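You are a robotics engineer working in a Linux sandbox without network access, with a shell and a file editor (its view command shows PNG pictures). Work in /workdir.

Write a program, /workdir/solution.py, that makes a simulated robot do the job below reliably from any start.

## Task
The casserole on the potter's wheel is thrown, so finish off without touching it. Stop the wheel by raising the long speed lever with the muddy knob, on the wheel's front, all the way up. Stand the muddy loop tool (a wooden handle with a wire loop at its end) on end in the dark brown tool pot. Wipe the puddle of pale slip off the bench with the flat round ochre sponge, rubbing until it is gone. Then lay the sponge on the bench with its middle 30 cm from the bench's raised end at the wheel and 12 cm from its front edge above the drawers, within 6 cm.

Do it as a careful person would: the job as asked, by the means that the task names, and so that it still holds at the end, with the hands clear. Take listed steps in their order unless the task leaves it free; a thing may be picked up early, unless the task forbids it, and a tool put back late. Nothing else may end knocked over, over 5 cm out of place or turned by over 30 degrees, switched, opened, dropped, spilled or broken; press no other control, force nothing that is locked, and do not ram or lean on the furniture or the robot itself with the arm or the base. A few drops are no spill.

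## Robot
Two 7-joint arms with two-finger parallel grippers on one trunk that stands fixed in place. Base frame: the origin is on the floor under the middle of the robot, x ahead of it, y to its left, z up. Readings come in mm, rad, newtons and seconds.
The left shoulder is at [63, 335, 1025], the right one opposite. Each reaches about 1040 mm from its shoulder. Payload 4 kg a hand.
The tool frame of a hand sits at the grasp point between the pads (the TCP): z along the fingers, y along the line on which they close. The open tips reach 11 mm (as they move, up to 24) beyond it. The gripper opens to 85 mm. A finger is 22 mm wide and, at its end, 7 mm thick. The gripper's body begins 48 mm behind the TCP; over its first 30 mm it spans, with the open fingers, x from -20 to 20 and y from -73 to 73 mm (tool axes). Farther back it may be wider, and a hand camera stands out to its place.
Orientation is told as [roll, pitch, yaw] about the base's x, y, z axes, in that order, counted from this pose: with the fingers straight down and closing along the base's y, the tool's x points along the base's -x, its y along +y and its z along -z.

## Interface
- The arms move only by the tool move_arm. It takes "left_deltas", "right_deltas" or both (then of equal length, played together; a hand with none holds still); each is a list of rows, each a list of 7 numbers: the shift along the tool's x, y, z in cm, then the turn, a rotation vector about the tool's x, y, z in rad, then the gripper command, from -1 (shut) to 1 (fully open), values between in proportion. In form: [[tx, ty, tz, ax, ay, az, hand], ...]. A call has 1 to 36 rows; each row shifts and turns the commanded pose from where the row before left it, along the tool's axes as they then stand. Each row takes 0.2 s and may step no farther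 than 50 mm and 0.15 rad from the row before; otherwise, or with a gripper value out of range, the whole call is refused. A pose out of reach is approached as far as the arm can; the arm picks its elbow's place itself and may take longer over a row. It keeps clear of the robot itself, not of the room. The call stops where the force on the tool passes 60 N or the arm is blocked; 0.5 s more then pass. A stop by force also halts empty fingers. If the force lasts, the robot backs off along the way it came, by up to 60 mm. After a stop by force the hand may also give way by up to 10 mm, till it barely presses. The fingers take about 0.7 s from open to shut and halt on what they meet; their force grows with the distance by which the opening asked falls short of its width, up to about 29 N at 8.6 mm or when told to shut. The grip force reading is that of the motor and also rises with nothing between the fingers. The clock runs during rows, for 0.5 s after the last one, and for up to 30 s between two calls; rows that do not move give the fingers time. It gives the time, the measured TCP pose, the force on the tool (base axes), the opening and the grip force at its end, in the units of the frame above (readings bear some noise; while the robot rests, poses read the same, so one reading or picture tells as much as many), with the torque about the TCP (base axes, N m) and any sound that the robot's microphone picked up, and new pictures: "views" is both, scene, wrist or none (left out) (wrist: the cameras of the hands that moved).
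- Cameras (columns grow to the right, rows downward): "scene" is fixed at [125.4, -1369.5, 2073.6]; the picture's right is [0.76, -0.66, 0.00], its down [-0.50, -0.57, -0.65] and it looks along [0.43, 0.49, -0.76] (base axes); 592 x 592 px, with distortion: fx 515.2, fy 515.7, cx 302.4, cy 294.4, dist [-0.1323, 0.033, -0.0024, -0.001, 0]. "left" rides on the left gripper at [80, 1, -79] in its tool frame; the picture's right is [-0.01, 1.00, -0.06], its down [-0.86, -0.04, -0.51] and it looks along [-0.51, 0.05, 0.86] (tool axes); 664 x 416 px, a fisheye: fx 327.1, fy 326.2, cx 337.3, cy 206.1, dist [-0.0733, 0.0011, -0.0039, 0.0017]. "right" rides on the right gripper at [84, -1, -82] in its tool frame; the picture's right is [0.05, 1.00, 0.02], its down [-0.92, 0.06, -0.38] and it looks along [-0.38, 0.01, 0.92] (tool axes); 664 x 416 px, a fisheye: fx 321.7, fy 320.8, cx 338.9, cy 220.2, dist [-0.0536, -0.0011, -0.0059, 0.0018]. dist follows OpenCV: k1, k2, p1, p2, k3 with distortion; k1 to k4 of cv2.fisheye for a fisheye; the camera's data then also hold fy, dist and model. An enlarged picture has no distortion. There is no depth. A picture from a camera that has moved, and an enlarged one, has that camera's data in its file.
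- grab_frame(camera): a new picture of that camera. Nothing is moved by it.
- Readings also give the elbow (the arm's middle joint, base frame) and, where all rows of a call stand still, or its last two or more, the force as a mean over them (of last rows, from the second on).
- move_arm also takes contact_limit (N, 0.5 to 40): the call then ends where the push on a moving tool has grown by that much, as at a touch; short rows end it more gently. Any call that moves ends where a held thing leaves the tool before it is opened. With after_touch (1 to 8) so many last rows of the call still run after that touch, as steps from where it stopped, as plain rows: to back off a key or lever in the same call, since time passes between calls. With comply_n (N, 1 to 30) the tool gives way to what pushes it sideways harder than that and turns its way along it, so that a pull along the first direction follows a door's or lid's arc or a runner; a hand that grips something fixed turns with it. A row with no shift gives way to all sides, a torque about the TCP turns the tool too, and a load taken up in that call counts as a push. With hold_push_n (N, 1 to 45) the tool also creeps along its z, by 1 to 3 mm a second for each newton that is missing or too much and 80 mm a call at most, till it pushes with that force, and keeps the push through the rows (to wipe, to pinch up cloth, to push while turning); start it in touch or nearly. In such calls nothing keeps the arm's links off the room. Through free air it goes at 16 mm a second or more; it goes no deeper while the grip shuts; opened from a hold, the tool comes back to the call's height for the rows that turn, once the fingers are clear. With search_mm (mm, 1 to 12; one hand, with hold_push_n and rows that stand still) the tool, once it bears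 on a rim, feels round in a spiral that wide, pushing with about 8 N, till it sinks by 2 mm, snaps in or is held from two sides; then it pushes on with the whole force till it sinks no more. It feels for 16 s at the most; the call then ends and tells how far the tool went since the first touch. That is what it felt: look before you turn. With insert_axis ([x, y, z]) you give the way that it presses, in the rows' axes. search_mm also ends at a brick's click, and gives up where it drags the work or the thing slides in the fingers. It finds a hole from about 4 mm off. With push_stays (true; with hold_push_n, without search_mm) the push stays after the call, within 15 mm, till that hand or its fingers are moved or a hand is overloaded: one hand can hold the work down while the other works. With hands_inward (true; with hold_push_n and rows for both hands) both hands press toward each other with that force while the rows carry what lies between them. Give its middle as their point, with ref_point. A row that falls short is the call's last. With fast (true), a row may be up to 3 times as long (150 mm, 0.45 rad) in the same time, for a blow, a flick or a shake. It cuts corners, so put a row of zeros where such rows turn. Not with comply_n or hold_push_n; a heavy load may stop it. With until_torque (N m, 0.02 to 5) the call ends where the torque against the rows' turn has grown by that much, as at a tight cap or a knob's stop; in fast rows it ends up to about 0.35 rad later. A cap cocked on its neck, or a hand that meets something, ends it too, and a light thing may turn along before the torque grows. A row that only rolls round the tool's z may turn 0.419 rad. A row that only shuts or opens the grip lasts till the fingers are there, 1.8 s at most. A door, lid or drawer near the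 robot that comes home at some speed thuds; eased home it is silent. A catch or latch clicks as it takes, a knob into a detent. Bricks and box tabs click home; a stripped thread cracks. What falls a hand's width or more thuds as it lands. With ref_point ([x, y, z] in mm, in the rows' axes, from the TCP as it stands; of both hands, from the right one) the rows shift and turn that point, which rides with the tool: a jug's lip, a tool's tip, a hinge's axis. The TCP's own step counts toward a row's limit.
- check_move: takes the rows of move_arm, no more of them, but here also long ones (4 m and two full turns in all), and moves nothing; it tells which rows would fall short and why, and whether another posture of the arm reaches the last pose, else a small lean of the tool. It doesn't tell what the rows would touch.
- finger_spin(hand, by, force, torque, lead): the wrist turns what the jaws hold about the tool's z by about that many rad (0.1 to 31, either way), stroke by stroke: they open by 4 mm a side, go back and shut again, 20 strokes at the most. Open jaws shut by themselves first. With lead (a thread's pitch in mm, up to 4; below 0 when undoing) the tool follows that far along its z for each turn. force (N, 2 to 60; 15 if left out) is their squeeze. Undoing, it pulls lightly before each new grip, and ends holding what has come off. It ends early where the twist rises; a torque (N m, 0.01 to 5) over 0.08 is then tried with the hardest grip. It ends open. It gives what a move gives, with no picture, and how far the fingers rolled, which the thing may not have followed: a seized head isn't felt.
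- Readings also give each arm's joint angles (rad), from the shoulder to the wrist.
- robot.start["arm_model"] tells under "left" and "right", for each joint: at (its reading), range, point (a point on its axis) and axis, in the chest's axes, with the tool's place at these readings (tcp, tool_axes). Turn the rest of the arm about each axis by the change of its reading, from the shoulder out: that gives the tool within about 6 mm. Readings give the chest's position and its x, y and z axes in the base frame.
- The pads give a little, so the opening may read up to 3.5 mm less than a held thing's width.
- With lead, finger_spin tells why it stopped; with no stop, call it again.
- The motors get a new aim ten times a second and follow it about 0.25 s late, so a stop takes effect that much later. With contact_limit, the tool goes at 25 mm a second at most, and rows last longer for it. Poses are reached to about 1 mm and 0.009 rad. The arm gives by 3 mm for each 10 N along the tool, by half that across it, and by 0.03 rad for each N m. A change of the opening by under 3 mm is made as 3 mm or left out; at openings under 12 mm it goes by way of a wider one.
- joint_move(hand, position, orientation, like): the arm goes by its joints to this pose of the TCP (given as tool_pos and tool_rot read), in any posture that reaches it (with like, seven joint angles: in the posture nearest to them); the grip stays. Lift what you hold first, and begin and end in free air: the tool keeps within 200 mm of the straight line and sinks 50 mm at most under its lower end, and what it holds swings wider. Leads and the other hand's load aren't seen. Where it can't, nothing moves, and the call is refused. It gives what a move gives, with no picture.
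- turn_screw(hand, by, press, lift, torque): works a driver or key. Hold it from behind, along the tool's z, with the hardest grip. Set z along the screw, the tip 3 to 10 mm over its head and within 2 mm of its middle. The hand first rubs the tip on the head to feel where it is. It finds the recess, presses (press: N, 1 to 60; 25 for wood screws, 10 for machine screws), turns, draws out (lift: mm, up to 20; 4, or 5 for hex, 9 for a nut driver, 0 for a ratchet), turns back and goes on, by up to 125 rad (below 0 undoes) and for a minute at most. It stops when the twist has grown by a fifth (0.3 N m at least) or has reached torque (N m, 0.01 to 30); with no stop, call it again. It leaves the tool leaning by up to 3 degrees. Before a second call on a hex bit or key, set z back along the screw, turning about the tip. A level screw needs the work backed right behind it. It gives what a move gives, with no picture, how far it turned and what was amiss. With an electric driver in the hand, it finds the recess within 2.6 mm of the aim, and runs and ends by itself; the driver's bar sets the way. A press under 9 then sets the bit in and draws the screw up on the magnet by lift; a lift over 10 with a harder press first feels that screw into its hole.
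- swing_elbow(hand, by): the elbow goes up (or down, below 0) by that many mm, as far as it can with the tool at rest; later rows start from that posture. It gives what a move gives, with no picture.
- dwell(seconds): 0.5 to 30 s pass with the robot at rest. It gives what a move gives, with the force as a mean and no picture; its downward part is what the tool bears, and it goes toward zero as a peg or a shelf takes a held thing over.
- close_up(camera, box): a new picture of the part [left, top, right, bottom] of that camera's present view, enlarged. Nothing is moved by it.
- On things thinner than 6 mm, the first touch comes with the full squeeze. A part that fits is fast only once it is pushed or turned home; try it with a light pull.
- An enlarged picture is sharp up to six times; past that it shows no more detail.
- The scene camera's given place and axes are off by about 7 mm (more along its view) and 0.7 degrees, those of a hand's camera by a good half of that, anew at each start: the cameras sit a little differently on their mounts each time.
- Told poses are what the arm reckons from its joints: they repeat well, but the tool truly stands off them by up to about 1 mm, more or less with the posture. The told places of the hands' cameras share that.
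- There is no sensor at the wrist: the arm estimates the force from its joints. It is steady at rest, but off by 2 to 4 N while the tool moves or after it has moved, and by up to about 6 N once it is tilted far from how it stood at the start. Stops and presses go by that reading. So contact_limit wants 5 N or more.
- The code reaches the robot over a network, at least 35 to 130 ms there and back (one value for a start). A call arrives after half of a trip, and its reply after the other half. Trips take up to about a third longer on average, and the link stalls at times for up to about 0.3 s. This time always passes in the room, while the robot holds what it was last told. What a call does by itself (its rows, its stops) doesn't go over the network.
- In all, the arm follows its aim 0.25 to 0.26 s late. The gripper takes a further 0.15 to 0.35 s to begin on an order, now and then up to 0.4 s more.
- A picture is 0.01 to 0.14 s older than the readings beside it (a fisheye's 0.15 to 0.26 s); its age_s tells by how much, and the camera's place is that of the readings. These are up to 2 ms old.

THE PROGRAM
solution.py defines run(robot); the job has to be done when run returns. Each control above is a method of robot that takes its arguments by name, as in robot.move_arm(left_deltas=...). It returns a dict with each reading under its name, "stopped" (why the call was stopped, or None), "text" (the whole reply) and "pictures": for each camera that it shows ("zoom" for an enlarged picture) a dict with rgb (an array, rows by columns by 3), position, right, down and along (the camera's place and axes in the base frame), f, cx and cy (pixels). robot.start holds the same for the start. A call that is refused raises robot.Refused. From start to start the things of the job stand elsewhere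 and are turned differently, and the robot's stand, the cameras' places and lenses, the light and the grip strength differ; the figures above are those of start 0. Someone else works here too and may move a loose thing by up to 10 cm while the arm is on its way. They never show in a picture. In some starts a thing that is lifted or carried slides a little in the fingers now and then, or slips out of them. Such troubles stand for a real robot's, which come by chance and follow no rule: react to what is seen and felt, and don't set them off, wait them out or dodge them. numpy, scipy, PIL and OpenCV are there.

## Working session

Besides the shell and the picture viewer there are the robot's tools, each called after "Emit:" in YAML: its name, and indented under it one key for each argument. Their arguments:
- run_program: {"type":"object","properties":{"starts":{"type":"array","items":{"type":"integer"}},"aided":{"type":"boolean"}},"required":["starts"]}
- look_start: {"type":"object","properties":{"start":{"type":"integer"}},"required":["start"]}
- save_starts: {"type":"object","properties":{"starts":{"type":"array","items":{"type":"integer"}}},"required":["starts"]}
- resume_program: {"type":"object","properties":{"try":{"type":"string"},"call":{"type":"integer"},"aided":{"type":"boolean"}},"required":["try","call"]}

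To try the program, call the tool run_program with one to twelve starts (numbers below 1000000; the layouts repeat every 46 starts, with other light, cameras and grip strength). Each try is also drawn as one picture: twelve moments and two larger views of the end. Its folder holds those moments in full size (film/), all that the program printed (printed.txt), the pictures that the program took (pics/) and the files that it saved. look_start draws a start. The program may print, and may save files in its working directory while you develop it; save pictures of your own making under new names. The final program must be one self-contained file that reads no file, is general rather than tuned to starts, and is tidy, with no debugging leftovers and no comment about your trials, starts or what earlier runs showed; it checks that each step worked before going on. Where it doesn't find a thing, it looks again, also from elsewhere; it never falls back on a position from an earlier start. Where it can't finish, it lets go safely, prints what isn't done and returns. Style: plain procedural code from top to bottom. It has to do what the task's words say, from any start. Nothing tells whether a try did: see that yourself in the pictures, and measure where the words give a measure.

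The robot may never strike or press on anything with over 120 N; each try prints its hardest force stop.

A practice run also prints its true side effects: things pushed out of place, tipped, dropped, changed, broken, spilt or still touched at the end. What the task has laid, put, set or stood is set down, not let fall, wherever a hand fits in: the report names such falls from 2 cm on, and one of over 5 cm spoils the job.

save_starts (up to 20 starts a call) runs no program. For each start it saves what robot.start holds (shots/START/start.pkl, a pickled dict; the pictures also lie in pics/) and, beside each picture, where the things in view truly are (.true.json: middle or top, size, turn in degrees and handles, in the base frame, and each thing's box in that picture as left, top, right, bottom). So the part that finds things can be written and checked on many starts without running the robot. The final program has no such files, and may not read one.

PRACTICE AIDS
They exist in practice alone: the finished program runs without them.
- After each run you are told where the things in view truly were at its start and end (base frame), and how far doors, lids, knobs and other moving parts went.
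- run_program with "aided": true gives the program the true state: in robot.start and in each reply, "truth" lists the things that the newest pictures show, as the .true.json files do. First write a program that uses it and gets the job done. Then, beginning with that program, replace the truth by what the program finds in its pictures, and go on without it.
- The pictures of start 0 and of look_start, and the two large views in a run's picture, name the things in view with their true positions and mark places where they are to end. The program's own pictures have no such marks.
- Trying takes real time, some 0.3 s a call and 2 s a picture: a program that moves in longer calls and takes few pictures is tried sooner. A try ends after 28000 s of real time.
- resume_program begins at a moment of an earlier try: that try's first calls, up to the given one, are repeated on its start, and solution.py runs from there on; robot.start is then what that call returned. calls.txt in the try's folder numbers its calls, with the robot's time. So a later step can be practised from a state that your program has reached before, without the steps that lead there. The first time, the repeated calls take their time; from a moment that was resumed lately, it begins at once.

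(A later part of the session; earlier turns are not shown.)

Emit:
run_program:
  starts: [104971,166124,183275,42097,113616,8764,34362,39181,82878,65414,134521,87730]
  aided: false

```text
start 104971: the program ran to its end; ended at 396 s after 199 calls; force stops 0; side effects: none; picture: runs/037_start104971/film.png
truly, at the start (base frame, mm): wheel speed lever middle [886.0, 229.0, 542.0], turned to 20.0 degrees (shut 0.0, open 30.0); muddy loop tool middle [698.0, -268.0, 722.0], turned 153.0 degrees; brown tool pot middle [826.0, -316.0, 772.0], turned -96.0 degrees; muddy round sponge middle [931.0, -43.0, 726.0]; pottery bench top [894.0, -640.0, 715.0], turned -96.0 degrees
truly, at the end (base frame, mm): wheel speed lever middle [886.0, 224.0, 556.0], turned to 0.0 degrees (shut 0.0, open 30.0); muddy loop tool middle [842.0, -327.0, 785.0], turned 142.0 degrees; brown tool pot middle [826.0, -316.0, 772.0], turned -96.0 degrees; muddy round sponge middle [698.0, -238.0, 726.0]; pottery bench top [894.0, -640.0, 715.0], turned -96.0 degrees
truly, parts that move: wheel speed lever turns from 0 (shut) to 30 (open) degrees: 20 at the start, -0 to 20 on the way, 0 at the end; wheel head turns from 0 (shut) to 360 (open) degrees: 21112.4 at the start, 21112.4 to 30315.1 on the way, 30315.1 at the end; wheel power switch turns from 0 (shut) to 24 (open) degrees: 24 at the start, 24 to 24 on the way, 24 at the end; wheel reverse switch turns from 0 (shut) to 24 (open) degrees: -0 at the start, -0 to -0 on the way, -0 at the end; calliper leg turns from 0 (shut) to 70 (open) degrees: 0 at the start, 0 to 0 on the way, 0 at the end; top bench drawer slides from 0 (shut) to 360 (open) mm: 0 at the start, 0 to 0 on the way, 0 at the end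; banding wheel top turns from 0 (shut) to 360 (open) degrees: -0 at the start, -0 to -0 on the way, -0 at the end; middle bench drawer slides from 0 (shut) to 360 (open) mm: 0 at the start, 0 to 0 on the way, 0 at the end
The attempt failed: stopped in row 10 (right hand): the held thing left the tool; the commanded pose is now the measured one
The attempt failed: stopped in row 1 (right hand): the held thing left the tool; the commanded pose is now the measured one
The attempt failed: stopped in row 1 (right hand): the held thing left the tool; the commanded pose is now the measured one
Done.

start 166124: the program ran to its end; ended at 244 s after 113 calls; force stops 0; side effects: none; picture: runs/037_start166124/film.png
truly, at the start (base frame, mm): wheel speed lever middle [864.0, 231.0, 537.0], turned to 20.0 degrees (shut 0.0, open 30.0); muddy loop tool middle [747.0, -287.0, 717.0], turned -83.0 degrees; brown tool pot middle [880.0, -344.0, 767.0], turned 179.0 degrees; muddy round sponge middle [960.0, -28.0, 721.0]; pottery bench top [1039.0, -621.0, 709.0], turned -85.0 degrees
truly, at the end (base frame, mm): wheel speed lever middle [865.0, 226.0, 550.0], turned to 0.0 degrees (shut 0.0, open 30.0); muddy loop tool middle [900.0, -335.0, 780.0], turned -151.0 degrees; brown tool pot middle [880.0, -344.0, 767.0], turned 179.0 degrees; muddy round sponge middle [769.0, -265.0, 721.0]; pottery bench top [1039.0, -621.0, 709.0], turned -85.0 degrees
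truly, parts that move: wheel speed lever turns from 0 (shut) to 30 (open) degrees: 20 at the start, -0 to 20 on the way, 0 at the end; wheel head turns from 0 (shut) to 360 (open) degrees: 24278.5 at the start, 24278.5 to 32442.3 on the way, 32442.3 at the end; wheel power switch turns from 0 (shut) to 24 (open) degrees: 24 at the start, 24 to 24 on the way, 24 at the end; wheel reverse switch turns from 0 (shut) to 24 (open) degrees: -0 at the start, -0 to -0 on the way, -0 at the end; calliper leg turns from 0 (shut) to 70 (open) degrees: 0 at the start, 0 to 0 on the way, 0 at the end; top bench drawer slides from 0 (shut) to 360 (open) mm: 0 at the start, 0 to 0 on the way, 0 at the end; banding wheel top turns from 0 (shut) to 360 (open) degrees: -0 at the start, -0 to -0 on the way, -0 at the end; middle bench drawer slides from 0 (shut) to 360 (open) mm: 0 at the start, 0 to 0 on the way, 0 at the end
Done.

start 183275: the program ran to its end; ended at 249 s after 117 calls; force stops 0; side effects: none; picture: runs/037_start183275/film.png
truly, at the start (base frame, mm): wheel speed lever middle [773.0, 322.0, 532.0], turned to 20.0 degrees (shut 0.0, open 30.0); muddy loop tool middle [650.0, -202.0, 712.0], turned 82.0 degrees; brown tool pot middle [807.0, -254.0, 763.0], turned 142.0 degrees; muddy round sponge middle [867.0, 62.0, 717.0]; pottery bench top [940.0, -532.0, 705.0], turned -85.0 degrees
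truly, at the end (base frame, mm): wheel speed lever middle [774.0, 316.0, 546.0], turned to 0.0 degrees (shut 0.0, open 30.0); muddy loop tool middle [826.0, -246.0, 775.0], turned -159.0 degrees; brown tool pot middle [807.0, -254.0, 763.0], turned 142.0 degrees; muddy round sponge middle [673.0, -169.0, 716.0]; pottery bench top [940.0, -532.0, 705.0], turned -85.0 degrees
truly, parts that move: wheel speed lever turns from 0 (shut) to 30 (open) degrees: 20 at the start, -0 to 20 on the way, 0 at the end; wheel head turns from 0 (shut) to 360 (open) degrees: 25118.3 at the start, 25118.3 to 33239.1 on the way, 33239.1 at the end; wheel power switch turns from 0 (shut) to 24 (open) degrees: 24 at the start, 24 to 24 on the way, 24 at the end; wheel reverse switch turns from 0 (shut) to 24 (open) degrees: -0 at the start, -0 to -0 on the way, -0 at the end; calliper leg turns from 0 (shut) to 70 (open) degrees: 0 at the start, 0 to 0 on the way, 0 at the end; top bench drawer slides from 0 (shut) to 360 (open) mm: 0 at the start, 0 to 0 on the way, 0 at the end; banding wheel top turns from 0 (shut) to 360 (open) degrees: -0 at the start, -0 to -0 on the way, -0 at the end; middle bench drawer slides from 0 (shut) to 360 (open) mm: 0 at the start, 0 to 0 on the way, 0 at the end
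Done.

start 42097: the program ran to its end; ended at 255 s after 117 calls; force stops 0; side effects: none; picture: runs/037_start42097/film.png
truly, at the start (base frame, mm): wheel speed lever middle [703.0, 174.0, 541.0], turned to 20.0 degrees (shut 0.0, open 30.0); muddy loop tool middle [439.0, -316.0, 722.0], turned -120.0 degrees; brown tool pot middle [610.0, -345.0, 772.0], turned 69.0 degrees; muddy round sponge middle [750.0, -98.0, 726.0]; pottery bench top [718.0, -696.0, 714.0], turned -95.0 degrees
truly, at the end (base frame, mm): wheel speed lever middle [703.0, 169.0, 555.0], turned to 0.0 degrees (shut 0.0, open 30.0); muddy loop tool middle [619.0, -329.0, 784.0], turned -118.0 degrees; brown tool pot middle [610.0, -345.0, 772.0], turned 69.0 degrees; muddy round sponge middle [515.0, -282.0, 726.0]; pottery bench top [718.0, -696.0, 714.0], turned -95.0 degrees
truly, parts that move: wheel speed lever turns from 0 (shut) to 30 (open) degrees: 20 at the start, -0 to 20 on the way, 0 at the end; wheel head turns from 0 (shut) to 360 (open) degrees: 25787.2 at the start, 25787.2 to 34053.3 on the way, 34053.3 at the end; wheel power switch turns from 0 (shut) to 24 (open) degrees: 24 at the start, 24 to 24 on the way, 24 at the end; wheel reverse switch turns from 0 (shut) to 24 (open) degrees: -0 at the start, -0 to -0 on the way, -0 at the end; calliper leg turns from 0 (shut) to 70 (open) degrees: 0 at the start, 0 to 0 on the way, 0 at the end; top bench drawer slides from 0 (shut) to 360 (open) mm: 0 at the start, 0 to 0 on the way, 0 at the end; middle bench drawer slides from 0 (shut) to 360 (open) mm: 0 at the start, 0 to 0 on the way, 0 at the end; banding wheel top turns from 0 (shut) to 360 (open) degrees: -0 at the start,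 -0 to -0 on the way, -0 at the end
Done.

start 113616: the program ran to its end; ended at 254 s after 111 calls; force stops 0; side effects: none; picture: runs/037_start113616/film.png
truly, at the start (base frame, mm): wheel speed lever middle [876.0, -332.0, 536.0], turned to 20.0 degrees (shut 0.0, open 30.0); muddy loop tool middle [424.0, -564.0, 716.0], turned 98.0 degrees; brown tool pot middle [515.0, -683.0, 767.0], turned -140.0 degrees; muddy round sponge middle [755.0, -580.0, 721.0]; pottery bench top [381.0, -1048.0, 709.0], turned -131.0 degrees; middle-sized clay ball middle [640.0, -781.0, 740.0]
truly, at the end (base frame, mm): wheel speed lever middle [872.0, -336.0, 550.0], turned to 0.0 degrees (shut 0.0, open 30.0); muddy loop tool middle [519.0, -697.0, 778.0], turned 95.0 degrees; brown tool pot middle [515.0, -683.0, 767.0], turned -140.0 degrees; muddy round sponge middle [455.0, -592.0, 720.0]; pottery bench top [381.0, -1048.0, 709.0], turned -131.0 degrees
truly, parts that move: wheel speed lever turns from 0 (shut) to 30 (open) degrees: 20 at the start, -0 to 20 on the way, 0 at the end; wheel head turns from 0 (shut) to 360 (open) degrees: 32036.8 at the start, 32036.8 to 41014.9 on the way, 41014.9 at the end; wheel power switch turns from 0 (shut) to 24 (open) degrees: 24 at the start, 24 to 24 on the way, 24 at the end; wheel reverse switch turns from 0 (shut) to 24 (open) degrees: -0 at the start, -0 to -0 on the way, -0 at the end; calliper leg turns from 0 (shut) to 70 (open) degrees: 0 at the start, 0 to 0 on the way, 0 at the end; top bench drawer slides from 0 (shut) to 360 (open) mm: 0 at the start, 0 to 0 on the way, 0 at the end; banding wheel top turns from 0 (shut) to 360 (open) degrees: -0 at the start, -0 to -0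 on the way, -0 at the end; middle bench drawer slides from 0 (shut) to 360 (open) mm: 0 at the start, 0 to 0 on the way, 0 at the end
Done.

start 8764: the program ran to its end; ended at 286 s after 139 calls; force stops 0; side effects: none; picture: runs/037_start8764/film.png
truly, at the start (base frame, mm): wheel speed lever middle [664.0, 133.0, 539.0], turned to 20.0 degrees (shut 0.0, open 30.0); muddy loop tool middle [432.0, -352.0, 719.0], turned 16.0 degrees; brown tool pot middle [602.0, -410.0, 769.0], turned 145.0 degrees; muddy round sponge middle [705.0, -140.0, 723.0]; pottery bench top [661.0, -737.0, 711.0], turned -96.0 degrees; wet clay dab middle [680.0, -66.0, 724.0]; middle-sized clay ball middle [724.0, -371.0, 742.0]
truly, at the end (base frame, mm): wheel speed lever middle [664.0, 128.0, 552.0], turned to 0.0 degrees (shut 0.0, open 30.0); muddy loop tool middle [613.0, -393.0, 782.0], turned -123.0 degrees; brown tool pot middle [602.0, -410.0, 769.0], turned 145.0 degrees; muddy round sponge middle [475.0, -329.0, 723.0]; pottery bench top [661.0, -737.0, 711.0], turned -96.0 degrees
truly, parts that move: wheel speed lever turns from 0 (shut) to 30 (open) degrees: 20 at the start, -0 to 20 on the way, 0 at the end; wheel head turns from 0 (shut) to 360 (open) degrees: 26099.3 at the start, 26099.3 to 34085.8 on the way, 34085.8 at the end; wheel power switch turns from 0 (shut) to 24 (open) degrees: 24 at the start, 24 to 24 on the way, 24 at the end; wheel reverse switch turns from 0 (shut) to 24 (open) degrees: -0 at the start, -0 to -0 on the way, -0 at the end; calliper leg turns from 0 (shut) to 70 (open) degrees: 0 at the start, 0 to 0 on the way, 0 at the end; top bench drawer slides from 0 (shut) to 360 (open) mm: 0 at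 the start, 0 to 0 on the way, 0 at the end; banding wheel top turns from 0 (shut) to 360 (open) degrees: -0 at the start, -0 to -0 on the way, -0 at the end; middle bench drawer slides from 0 (shut) to 360 (open) mm: 0 at the start, 0 to 0 on the way, 0 at the end
The attempt failed: the loop tool has moved
Done.

start 34362: the program ran to its end; ended at 249 s after 117 calls; force stops 0; side effects: none; picture: runs/037_start34362/film.png
truly, at the start (base frame, mm): wheel speed lever middle [736.0, 84.0, 534.0], turned to 20.0 degrees (shut 0.0, open 30.0); muddy loop tool middle [570.0, -462.0, 714.0], turned -118.0 degrees; brown tool pot middle [702.0, -485.0, 765.0], turned -105.0 degrees; muddy round sponge middle [816.0, -180.0, 719.0]; pottery bench top [857.0, -777.0, 707.0], turned -88.0 degrees
truly, at the end (base frame, mm): wheel speed lever middle [737.0, 79.0, 548.0], turned to 0.0 degrees (shut 0.0, open 30.0); muddy loop tool middle [724.0, -479.0, 778.0], turned -151.0 degrees; brown tool pot middle [702.0, -485.0, 765.0], turned -105.0 degrees; muddy round sponge middle [614.0, -404.0, 718.0]; pottery bench top [857.0, -777.0, 707.0], turned -88.0 degrees
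truly, parts that move: wheel speed lever turns from 0 (shut) to 30 (open) degrees: 20 at the start, -0 to 20 on the way, 0 at the end; wheel head turns from 0 (shut) to 360 (open) degrees: 25304.1 at the start, 25304.1 to 33550.3 on the way, 33550.3 at the end; wheel power switch turns from 0 (shut) to 24 (open) degrees: 24 at the start, 24 to 24 on the way, 24 at the end; wheel reverse switch turns from 0 (shut) to 24 (open) degrees: -0 at the start, -0 to -0 on the way, -0 at the end; calliper leg turns from 0 (shut) to 70 (open) degrees: 0 at the start, 0 to 0 on the way, 0 at the end; top bench drawer slides from 0 (shut) to 360 (open) mm: 0 at the start, 0 to 0 on the way, 0 at the end; banding wheel top turns from 0 (shut) to 360 (open) degrees: -0 at the start, -0 to -0 on the way, -0 at the end; middle bench drawer slides from 0 (shut) to 360 (open) mm: 0 at the start, 0 to 0 on the way, 0 at the end
Done.

start 39181: the program ran to its end; ended at 240 s after 114 calls; force stops 0; side effects: none; picture: runs/037_start39181/film.png
truly, at the start (base frame, mm): wheel speed lever middle [857.0, 212.0, 546.0], turned to 20.0 degrees (shut 0.0, open 30.0); muddy loop tool middle [671.0, -246.0, 726.0], turned 99.0 degrees; brown tool pot middle [822.0, -383.0, 776.0], turned 102.0 degrees; muddy round sponge middle [920.0, -56.0, 730.0]; pottery bench top [923.0, -655.0, 719.0], turned -92.0 degrees
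truly, at the end (base frame, mm): wheel speed lever middle [857.0, 207.0, 560.0], turned to 0.0 degrees (shut 0.0, open 30.0); muddy loop tool middle [838.0, -396.0, 789.0], turned 159.0 degrees; brown tool pot middle [822.0, -383.0, 776.0], turned 102.0 degrees; muddy round sponge middle [696.0, -267.0, 730.0]; pottery bench top [923.0, -655.0, 719.0], turned -92.0 degrees
truly, parts that move: wheel speed lever turns from 0 (shut) to 30 (open) degrees: 20 at the start, -0 to 20 on the way, 0 at the end; wheel head turns from 0 (shut) to 360 (open) degrees: 24018.4 at the start, 24018.4 to 32339.6 on the way, 32339.6 at the end; wheel power switch turns from 0 (shut) to 24 (open) degrees: 24 at the start, 24 to 24 on the way, 24 at the end; wheel reverse switch turns from 0 (shut) to 24 (open) degrees: -0 at the start, -0 to -0 on the way, -0 at the end; calliper leg turns from 0 (shut) to 70 (open) degrees: 0 at the start, 0 to 0 on the way, 0 at the end; top bench drawer slides from 0 (shut) to 360 (open) mm: 0 at the start, 0 to 0 on the way, 0 at the end; banding wheel top turns from 0 (shut) to 360 (open) degrees: -0 at the start, -0 to -0 on the way, -0 at the end; middle bench drawer slides from 0 (shut) to 360 (open) mm: 0 at the start, 0 to 0 on the way, 0 at the end
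Done.

start 82878: the program ran to its end; ended at 433 s after 250 calls; force stops 0; side effects: none; picture: runs/037_start82878/film.png
truly, at the start (base frame, mm): wheel speed lever middle [784.0, 183.0, 534.0], turned to 20.0 degrees (shut 0.0, open 30.0); muddy loop tool middle [665.0, -263.0, 714.0], turned 86.0 degrees; brown tool pot middle [781.0, -324.0, 764.0], turned 138.0 degrees; muddy round sponge middle [875.0, -77.0, 718.0]; pottery bench top [944.0, -672.0, 706.0], turned -86.0 degrees
truly, at the end (base frame, mm): wheel speed lever middle [784.0, 177.0, 547.0], turned to 0.0 degrees (shut 0.0, open 30.0); muddy loop tool middle [807.0, -111.0, 725.0], turned -142.0 degrees; brown tool pot middle [781.0, -324.0, 764.0], turned 138.0 degrees; muddy round sponge middle [876.0, -77.0, 718.0]; pottery bench top [944.0, -672.0, 706.0], turned -86.0 degrees
truly, parts that move: wheel speed lever turns from 0 (shut) to 30 (open) degrees: 20 at the start, -0 to 20 on the way, 0 at the end; wheel head turns from 0 (shut) to 360 (open) degrees: 21298.6 at the start, 21298.6 to 29672.7 on the way, 29672.7 at the end; wheel power switch turns from 0 (shut) to 24 (open) degrees: 24 at the start, 24 to 24 on the way, 24 at the end; wheel reverse switch turns from 0 (shut) to 24 (open) degrees: -0 at the start, -0 to -0 on the way, -0 at the end; calliper leg turns from 0 (shut) to 70 (open) degrees: 0 at the start, 0 to 0 on the way, 0 at the end; top bench drawer slides from 0 (shut) to 360 (open) mm: 0 at the start, 0 to 0 on the way, 0 at the end; middle bench drawer slides from 0 (shut) to 360 (open) mm: 0 at the start, 0 to 0 on the way, 0 at the end; banding wheel top turns from 0 (shut) to 360 (open) degrees: -0 at the start, -0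 to -0 on the way, -0 at the end
The attempt failed: the loop tool has moved
The attempt failed: stopped in row 2 (right hand): the held thing left the tool; the commanded pose is now the measured one
The attempt failed: the loop tool was not found
The attempt failed: the loop tool was not found
The attempt failed: the loop tool was not found
The attempt failed: the loop tool was not found
The attempt failed: the loop tool was not found
The attempt failed: the loop tool was not found
Not done: stand the loop tool in the pot; wipe up the slip and lay the sponge at its place

start 65414: the program ran to its end; ended at 289 s after 142 calls; force stops 0; side effects: none; picture: runs/037_start65414/film.png
truly, at the start (base frame, mm): wheel speed lever middle [694.0, 334.0, 532.0], turned to 20.0 degrees (shut 0.0, open 30.0); muddy loop tool middle [580.0, -172.0, 712.0], turned 112.0 degrees; brown tool pot middle [702.0, -231.0, 762.0], turned -77.0 degrees; muddy round sponge middle [768.0, 68.0, 716.0]; pottery bench top [796.0, -530.0, 705.0], turned -89.0 degrees
truly, at the end (base frame, mm): wheel speed lever middle [695.0, 329.0, 546.0], turned to 0.0 degrees (shut 0.0, open 30.0); muddy loop tool middle [721.0, -224.0, 775.0], turned -161.0 degrees; brown tool pot middle [702.0, -231.0, 762.0], turned -77.0 degrees; muddy round sponge middle [562.0, -151.0, 716.0]; pottery bench top [796.0, -530.0, 705.0], turned -89.0 degrees
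truly, parts that move: wheel speed lever turns from 0 (shut) to 30 (open) degrees: 20 at the start, -0 to 20 on the way, 0 at the end; wheel head turns from 0 (shut) to 360 (open) degrees: 26396.8 at the start, 26396.8 to 34633.8 on the way, 34633.8 at the end; wheel power switch turns from 0 (shut) to 24 (open) degrees: 24 at the start, 24 to 24 on the way, 24 at the end; wheel reverse switch turns from 0 (shut) to 24 (open) degrees: -0 at the start, -0 to -0 on the way, -0 at the end; top bench drawer slides from 0 (shut) to 360 (open) mm: 0 at the start, 0 to 0 on the way, 0 at the end; calliper leg turns from 0 (shut) to 70 (open) degrees: 0 at the start, 0 to 0 on the way, 0 at the end; middle bench drawer slides from 0 (shut) to 360 (open) mm: 0 at the start, 0 to 0 on the way, 0 at the end; banding wheel top turns from 0 (shut) to 360 (open) degrees: -0 at the start, -0 to -0 on the way, -0 at the end
The attempt failed: the loop tool has moved
Done.

start 134521: the program ran to its end; ended at 294 s after 136 calls; force stops 0; side effects: none; picture: runs/037_start134521/film.png
truly, at the start (base frame, mm): wheel speed lever middle [659.0, 90.0, 547.0], turned to 20.0 degrees (shut 0.0, open 30.0); muddy loop tool middle [476.0, -449.0, 727.0], turned -28.0 degrees; brown tool pot middle [619.0, -472.0, 777.0], turned 93.0 degrees; muddy round sponge middle [736.0, -175.0, 731.0]; pottery bench top [772.0, -772.0, 720.0], turned -89.0 degrees; middle-sized clay ball middle [786.0, -401.0, 751.0]
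truly, at the end (base frame, mm): wheel speed lever middle [659.0, 85.0, 561.0], turned to 0.0 degrees (shut 0.0, open 30.0); muddy loop tool middle [618.0, -453.0, 789.0], turned -89.0 degrees; brown tool pot middle [619.0, -472.0, 777.0], turned 93.0 degrees; muddy round sponge middle [533.0, -393.0, 731.0]; pottery bench top [772.0, -772.0, 720.0], turned -89.0 degrees
truly, parts that move: wheel speed lever turns from 0 (shut) to 30 (open) degrees: 20 at the start, -0 to 20 on the way, 0 at the end; wheel head turns from 0 (shut) to 360 (open) degrees: 33232.9 at the start, 33232.9 to 41290.1 on the way, 41290.1 at the end; wheel power switch turns from 0 (shut) to 24 (open) degrees: 24 at the start, 24 to 24 on the way, 24 at the end; wheel reverse switch turns from 0 (shut) to 24 (open) degrees: -0 at the start, -0 to -0 on the way, -0 at the end; calliper leg turns from 0 (shut) to 70 (open) degrees: 0 at the start, 0 to 0 on the way, 0 at the end; top bench drawer slides from 0 (shut) to 360 (open) mm: 0 at the start, 0 to 0 on the way, 0 at the end; banding wheel top turns from 0 (shut) to 360 (open) degrees: -0 at the start, -0 to -0 on the way, -0 at the end; middle bench drawer slides from 0 (shut) to 360 (open) mm: 0 at the start, 0 to 0 on the way, 0 at the end
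The attempt failed: the loop tool has moved
Done.

start 87730: the program ran to its end; ended at 243 s after 113 calls; force stops 0; side effects: none; picture: runs/037_start87730/film.png
truly, at the start (base frame, mm): wheel speed lever middle [507.0, 160.0, 550.0], turned to 20.0 degrees (shut 0.0, open 30.0); muddy loop tool middle [349.0, -321.0, 730.0], turned 97.0 degrees; brown tool pot middle [515.0, -351.0, 780.0], turned 63.0 degrees; muddy round sponge middle [581.0, -106.0, 734.0]; pottery bench top [610.0, -704.0, 722.0], turned -89.0 degrees; wet clay dab middle [547.0, -36.0, 735.0]; wet clay casserole middle [719.0, 228.0, 770.0]; middle-sized clay ball middle [628.0, -333.0, 753.0]
truly, at the end (base frame, mm): wheel speed lever middle [507.0, 155.0, 564.0], turned to 0.0 degrees (shut 0.0, open 30.0); muddy loop tool middle [513.0, -332.0, 792.0], turned -84.0 degrees; brown tool pot middle [515.0, -351.0, 780.0], turned 63.0 degrees; muddy round sponge middle [377.0, -323.0, 734.0]; pottery bench top [610.0, -704.0, 722.0], turned -89.0 degrees
truly, parts that move: wheel speed lever turns from 0 (shut) to 30 (open) degrees: 20 at the start, -0 to 20 on the way, 0 at the end; wheel head turns from 0 (shut) to 360 (open) degrees: 23476.1 at the start, 23476.1 to 31938.1 on the way, 31938.1 at the end; wheel power switch turns from 0 (shut) to 24 (open) degrees: 24 at the start, 24 to 24 on the way, 24 at the end; wheel reverse switch turns from 0 (shut) to 24 (open) degrees: -0 at the start, -0 to -0 on the way, -0 at the end; calliper leg turns from 0 (shut) to 70 (open) degrees: 0 at the start, 0 to 0 on the way, 0 at the end; banding wheel top turns from 0 (shut) to 360 (open) degrees: -0 at the start, -0 to -0 on the way, -0 at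 the end; top bench drawer slides from 0 (shut) to 360 (open) mm: 0 at the start, 0 to 0 on the way, 0 at the end; middle bench drawer slides from 0 (shut) to 360 (open) mm: 0 at the start, 0 to 0 on the way, 0 at the end
Done.
```

```bash
cd /workdir && ls runs | tail -15 && ls runs/037_start82878 runs/037_start82878/pics && cat runs/037_start82878/printed.txt && tail -60 runs/037_start82878/calls.txt
```

```text
036_start5386
036_start57739
036_start80639
037_start104971
037_start113616
037_start134521
037_start166124
037_start183275
037_start34362
037_start39181
037_start42097
037_start65414
037_start82878
037_start8764
037_start87730
runs/037_start82878:
calls.txt
film
film.png
pics
printed.txt
solution.py

runs/037_start82878/pics:
000_left.json
000_left.png
000_right.json
000_right.png
000_scene.json
000_scene.png
005_left.json
005_left.png
007_right.json
007_right.png
012_left.json
012_left.png
016_left.json
016_left.png
025_left.json
025_left.png
033_right.json
033_right.png
034_zoom.json
034_zoom.png
053_right.json
053_right.png
054_zoom.json
054_zoom.png
057_right.json
057_right.png
059_zoom.json
059_zoom.png
060_zoom.json
060_zoom.png
065_right.json
065_right.png
072_right.json
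072_right.png
073_zoom.json
073_zoom.png
076_right.json
076_right.png
077_zoom.json
077_zoom.png
081_right.json
081_right.png
082_zoom.json
082_zoom.png
083_zoom.json
083_zoom.png
088_right.json
088_right.png
092_right.json
092_right.png
095_right.json
095_right.png
107_right.json
107_right.png
108_zoom.json
108_zoom.png
112_right.json
112_right.png
118_left.json
118_left.png
119_zoom.json
119_zoom.png
125_right.json
125_right.png
126_zoom.json
126_zoom.png
130_right.json
130_right.png
133_right.json
133_right.png
137_right.json
137_right.png
141_right.json
141_right.png
142_zoom.json
142_zoom.png
146_right.json
146_right.png
152_left.json
152_left.png
153_zoom.json
153_zoom.png
154_zoom.json
154_zoom.png
160_right.json
160_right.png
161_zoom.json
161_zoom.png
164_right.json
164_right.png
167_right.json
167_right.png
171_right.json
171_right.png
175_right.json
175_right.png
176_zoom.json
176_zoom.png
179_right.json
179_right.png
185_left.json
185_left.png
191_right.json
191_right.png
192_zoom.json
192_zoom.png
195_right.json
195_right.png
198_right.json
198_right.png
202_right.json
202_right.png
206_right.json
206_right.png
207_zoom.json
207_zoom.png
210_right.json
210_right.png
214_right.json
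214_right.png
217_right.json
217_right.png
218_zoom.json
218_zoom.png
221_right.json
221_right.png
224_right.json
224_right.png
228_right.json
228_right.png
232_right.json
232_right.png
233_zoom.json
233_zoom.png
236_right.json
236_right.png
242_left.json
242_left.png
243_zoom.json
243_zoom.png
244_zoom.json
244_zoom.png
249_right.json
249_right.png
250_zoom.json
250_zoom.png
254_right.json
254_right.png
257_right.json
257_right.png
260_right.json
260_right.png
261_zoom.json
261_zoom.png
265_right.json
265_right.png
266_zoom.json
266_zoom.png
270_right.json
270_right.png
273_right.json
273_right.png
276_right.json
276_right.png
277_zoom.json
277_zoom.png
280_right.json
280_right.png
283_right.json
283_right.png
287_right.json
287_right.png
The attempt failed: the loop tool has moved
The attempt failed: stopped in row 2 (right hand): the held thing left the tool; the commanded pose is now the measured one
The attempt failed: the loop tool was not found
The attempt failed: the loop tool was not found
The attempt failed: the loop tool was not found
The attempt failed: the loop tool was not found
The attempt failed: the loop tool was not found
The attempt failed: the loop tool was not found
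Not done: stand the loop tool in the pot; wipe up the slip and lay the sponge at its place
191 341.8 s dwell
192 341.9 s grab_frame
193 344.2 s move_arm
194 348.0 s move_arm
195 349.1 s dwell
196 349.2 s grab_frame
197 349.5 s close_up
198 351.5 s move_arm
199 352.6 s dwell
200 352.7 s grab_frame
201 354.5 s move_arm
202 359.9 s joint_move
203 363.9 s move_arm
204 365.1 s dwell
205 365.2 s grab_frame
206 365.8 s close_up
207 366.0 s close_up
208 367.3 s move_arm
209 371.6 s joint_move
210 374.5 s move_arm
211 375.6 s dwell
212 375.7 s grab_frame
213 376.4 s close_up
214 379.3 s move_arm
215 380.4 s dwell
216 380.5 s grab_frame
217 384.2 s move_arm
218 385.3 s dwell
219 385.4 s grab_frame
220 389.7 s move_arm
221 390.8 s dwell
222 390.9 s grab_frame
223 391.6 s close_up
224 392.6 s move_arm
225 395.5 s move_arm
226 396.6 s dwell
227 396.8 s grab_frame
228 397.1 s close_up
229 399.0 s move_arm
230 400.1 s dwell
231 400.3 s grab_frame
232 403.0 s move_arm
233 404.1 s dwell
234 404.3 s grab_frame
235 406.9 s move_arm
236 408.0 s dwell
237 408.1 s grab_frame
238 408.8 s close_up
239 411.7 s move_arm
240 412.8 s dwell
241 412.9 s grab_frame
242 416.4 s move_arm
243 417.7 s dwell
244 417.8 s grab_frame
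245 422.1 s move_arm
246 423.2 s dwell
247 423.4 s grab_frame
248 424.9 s move_arm
249 425.7 s move_arm
250 432.6 s joint_move
```

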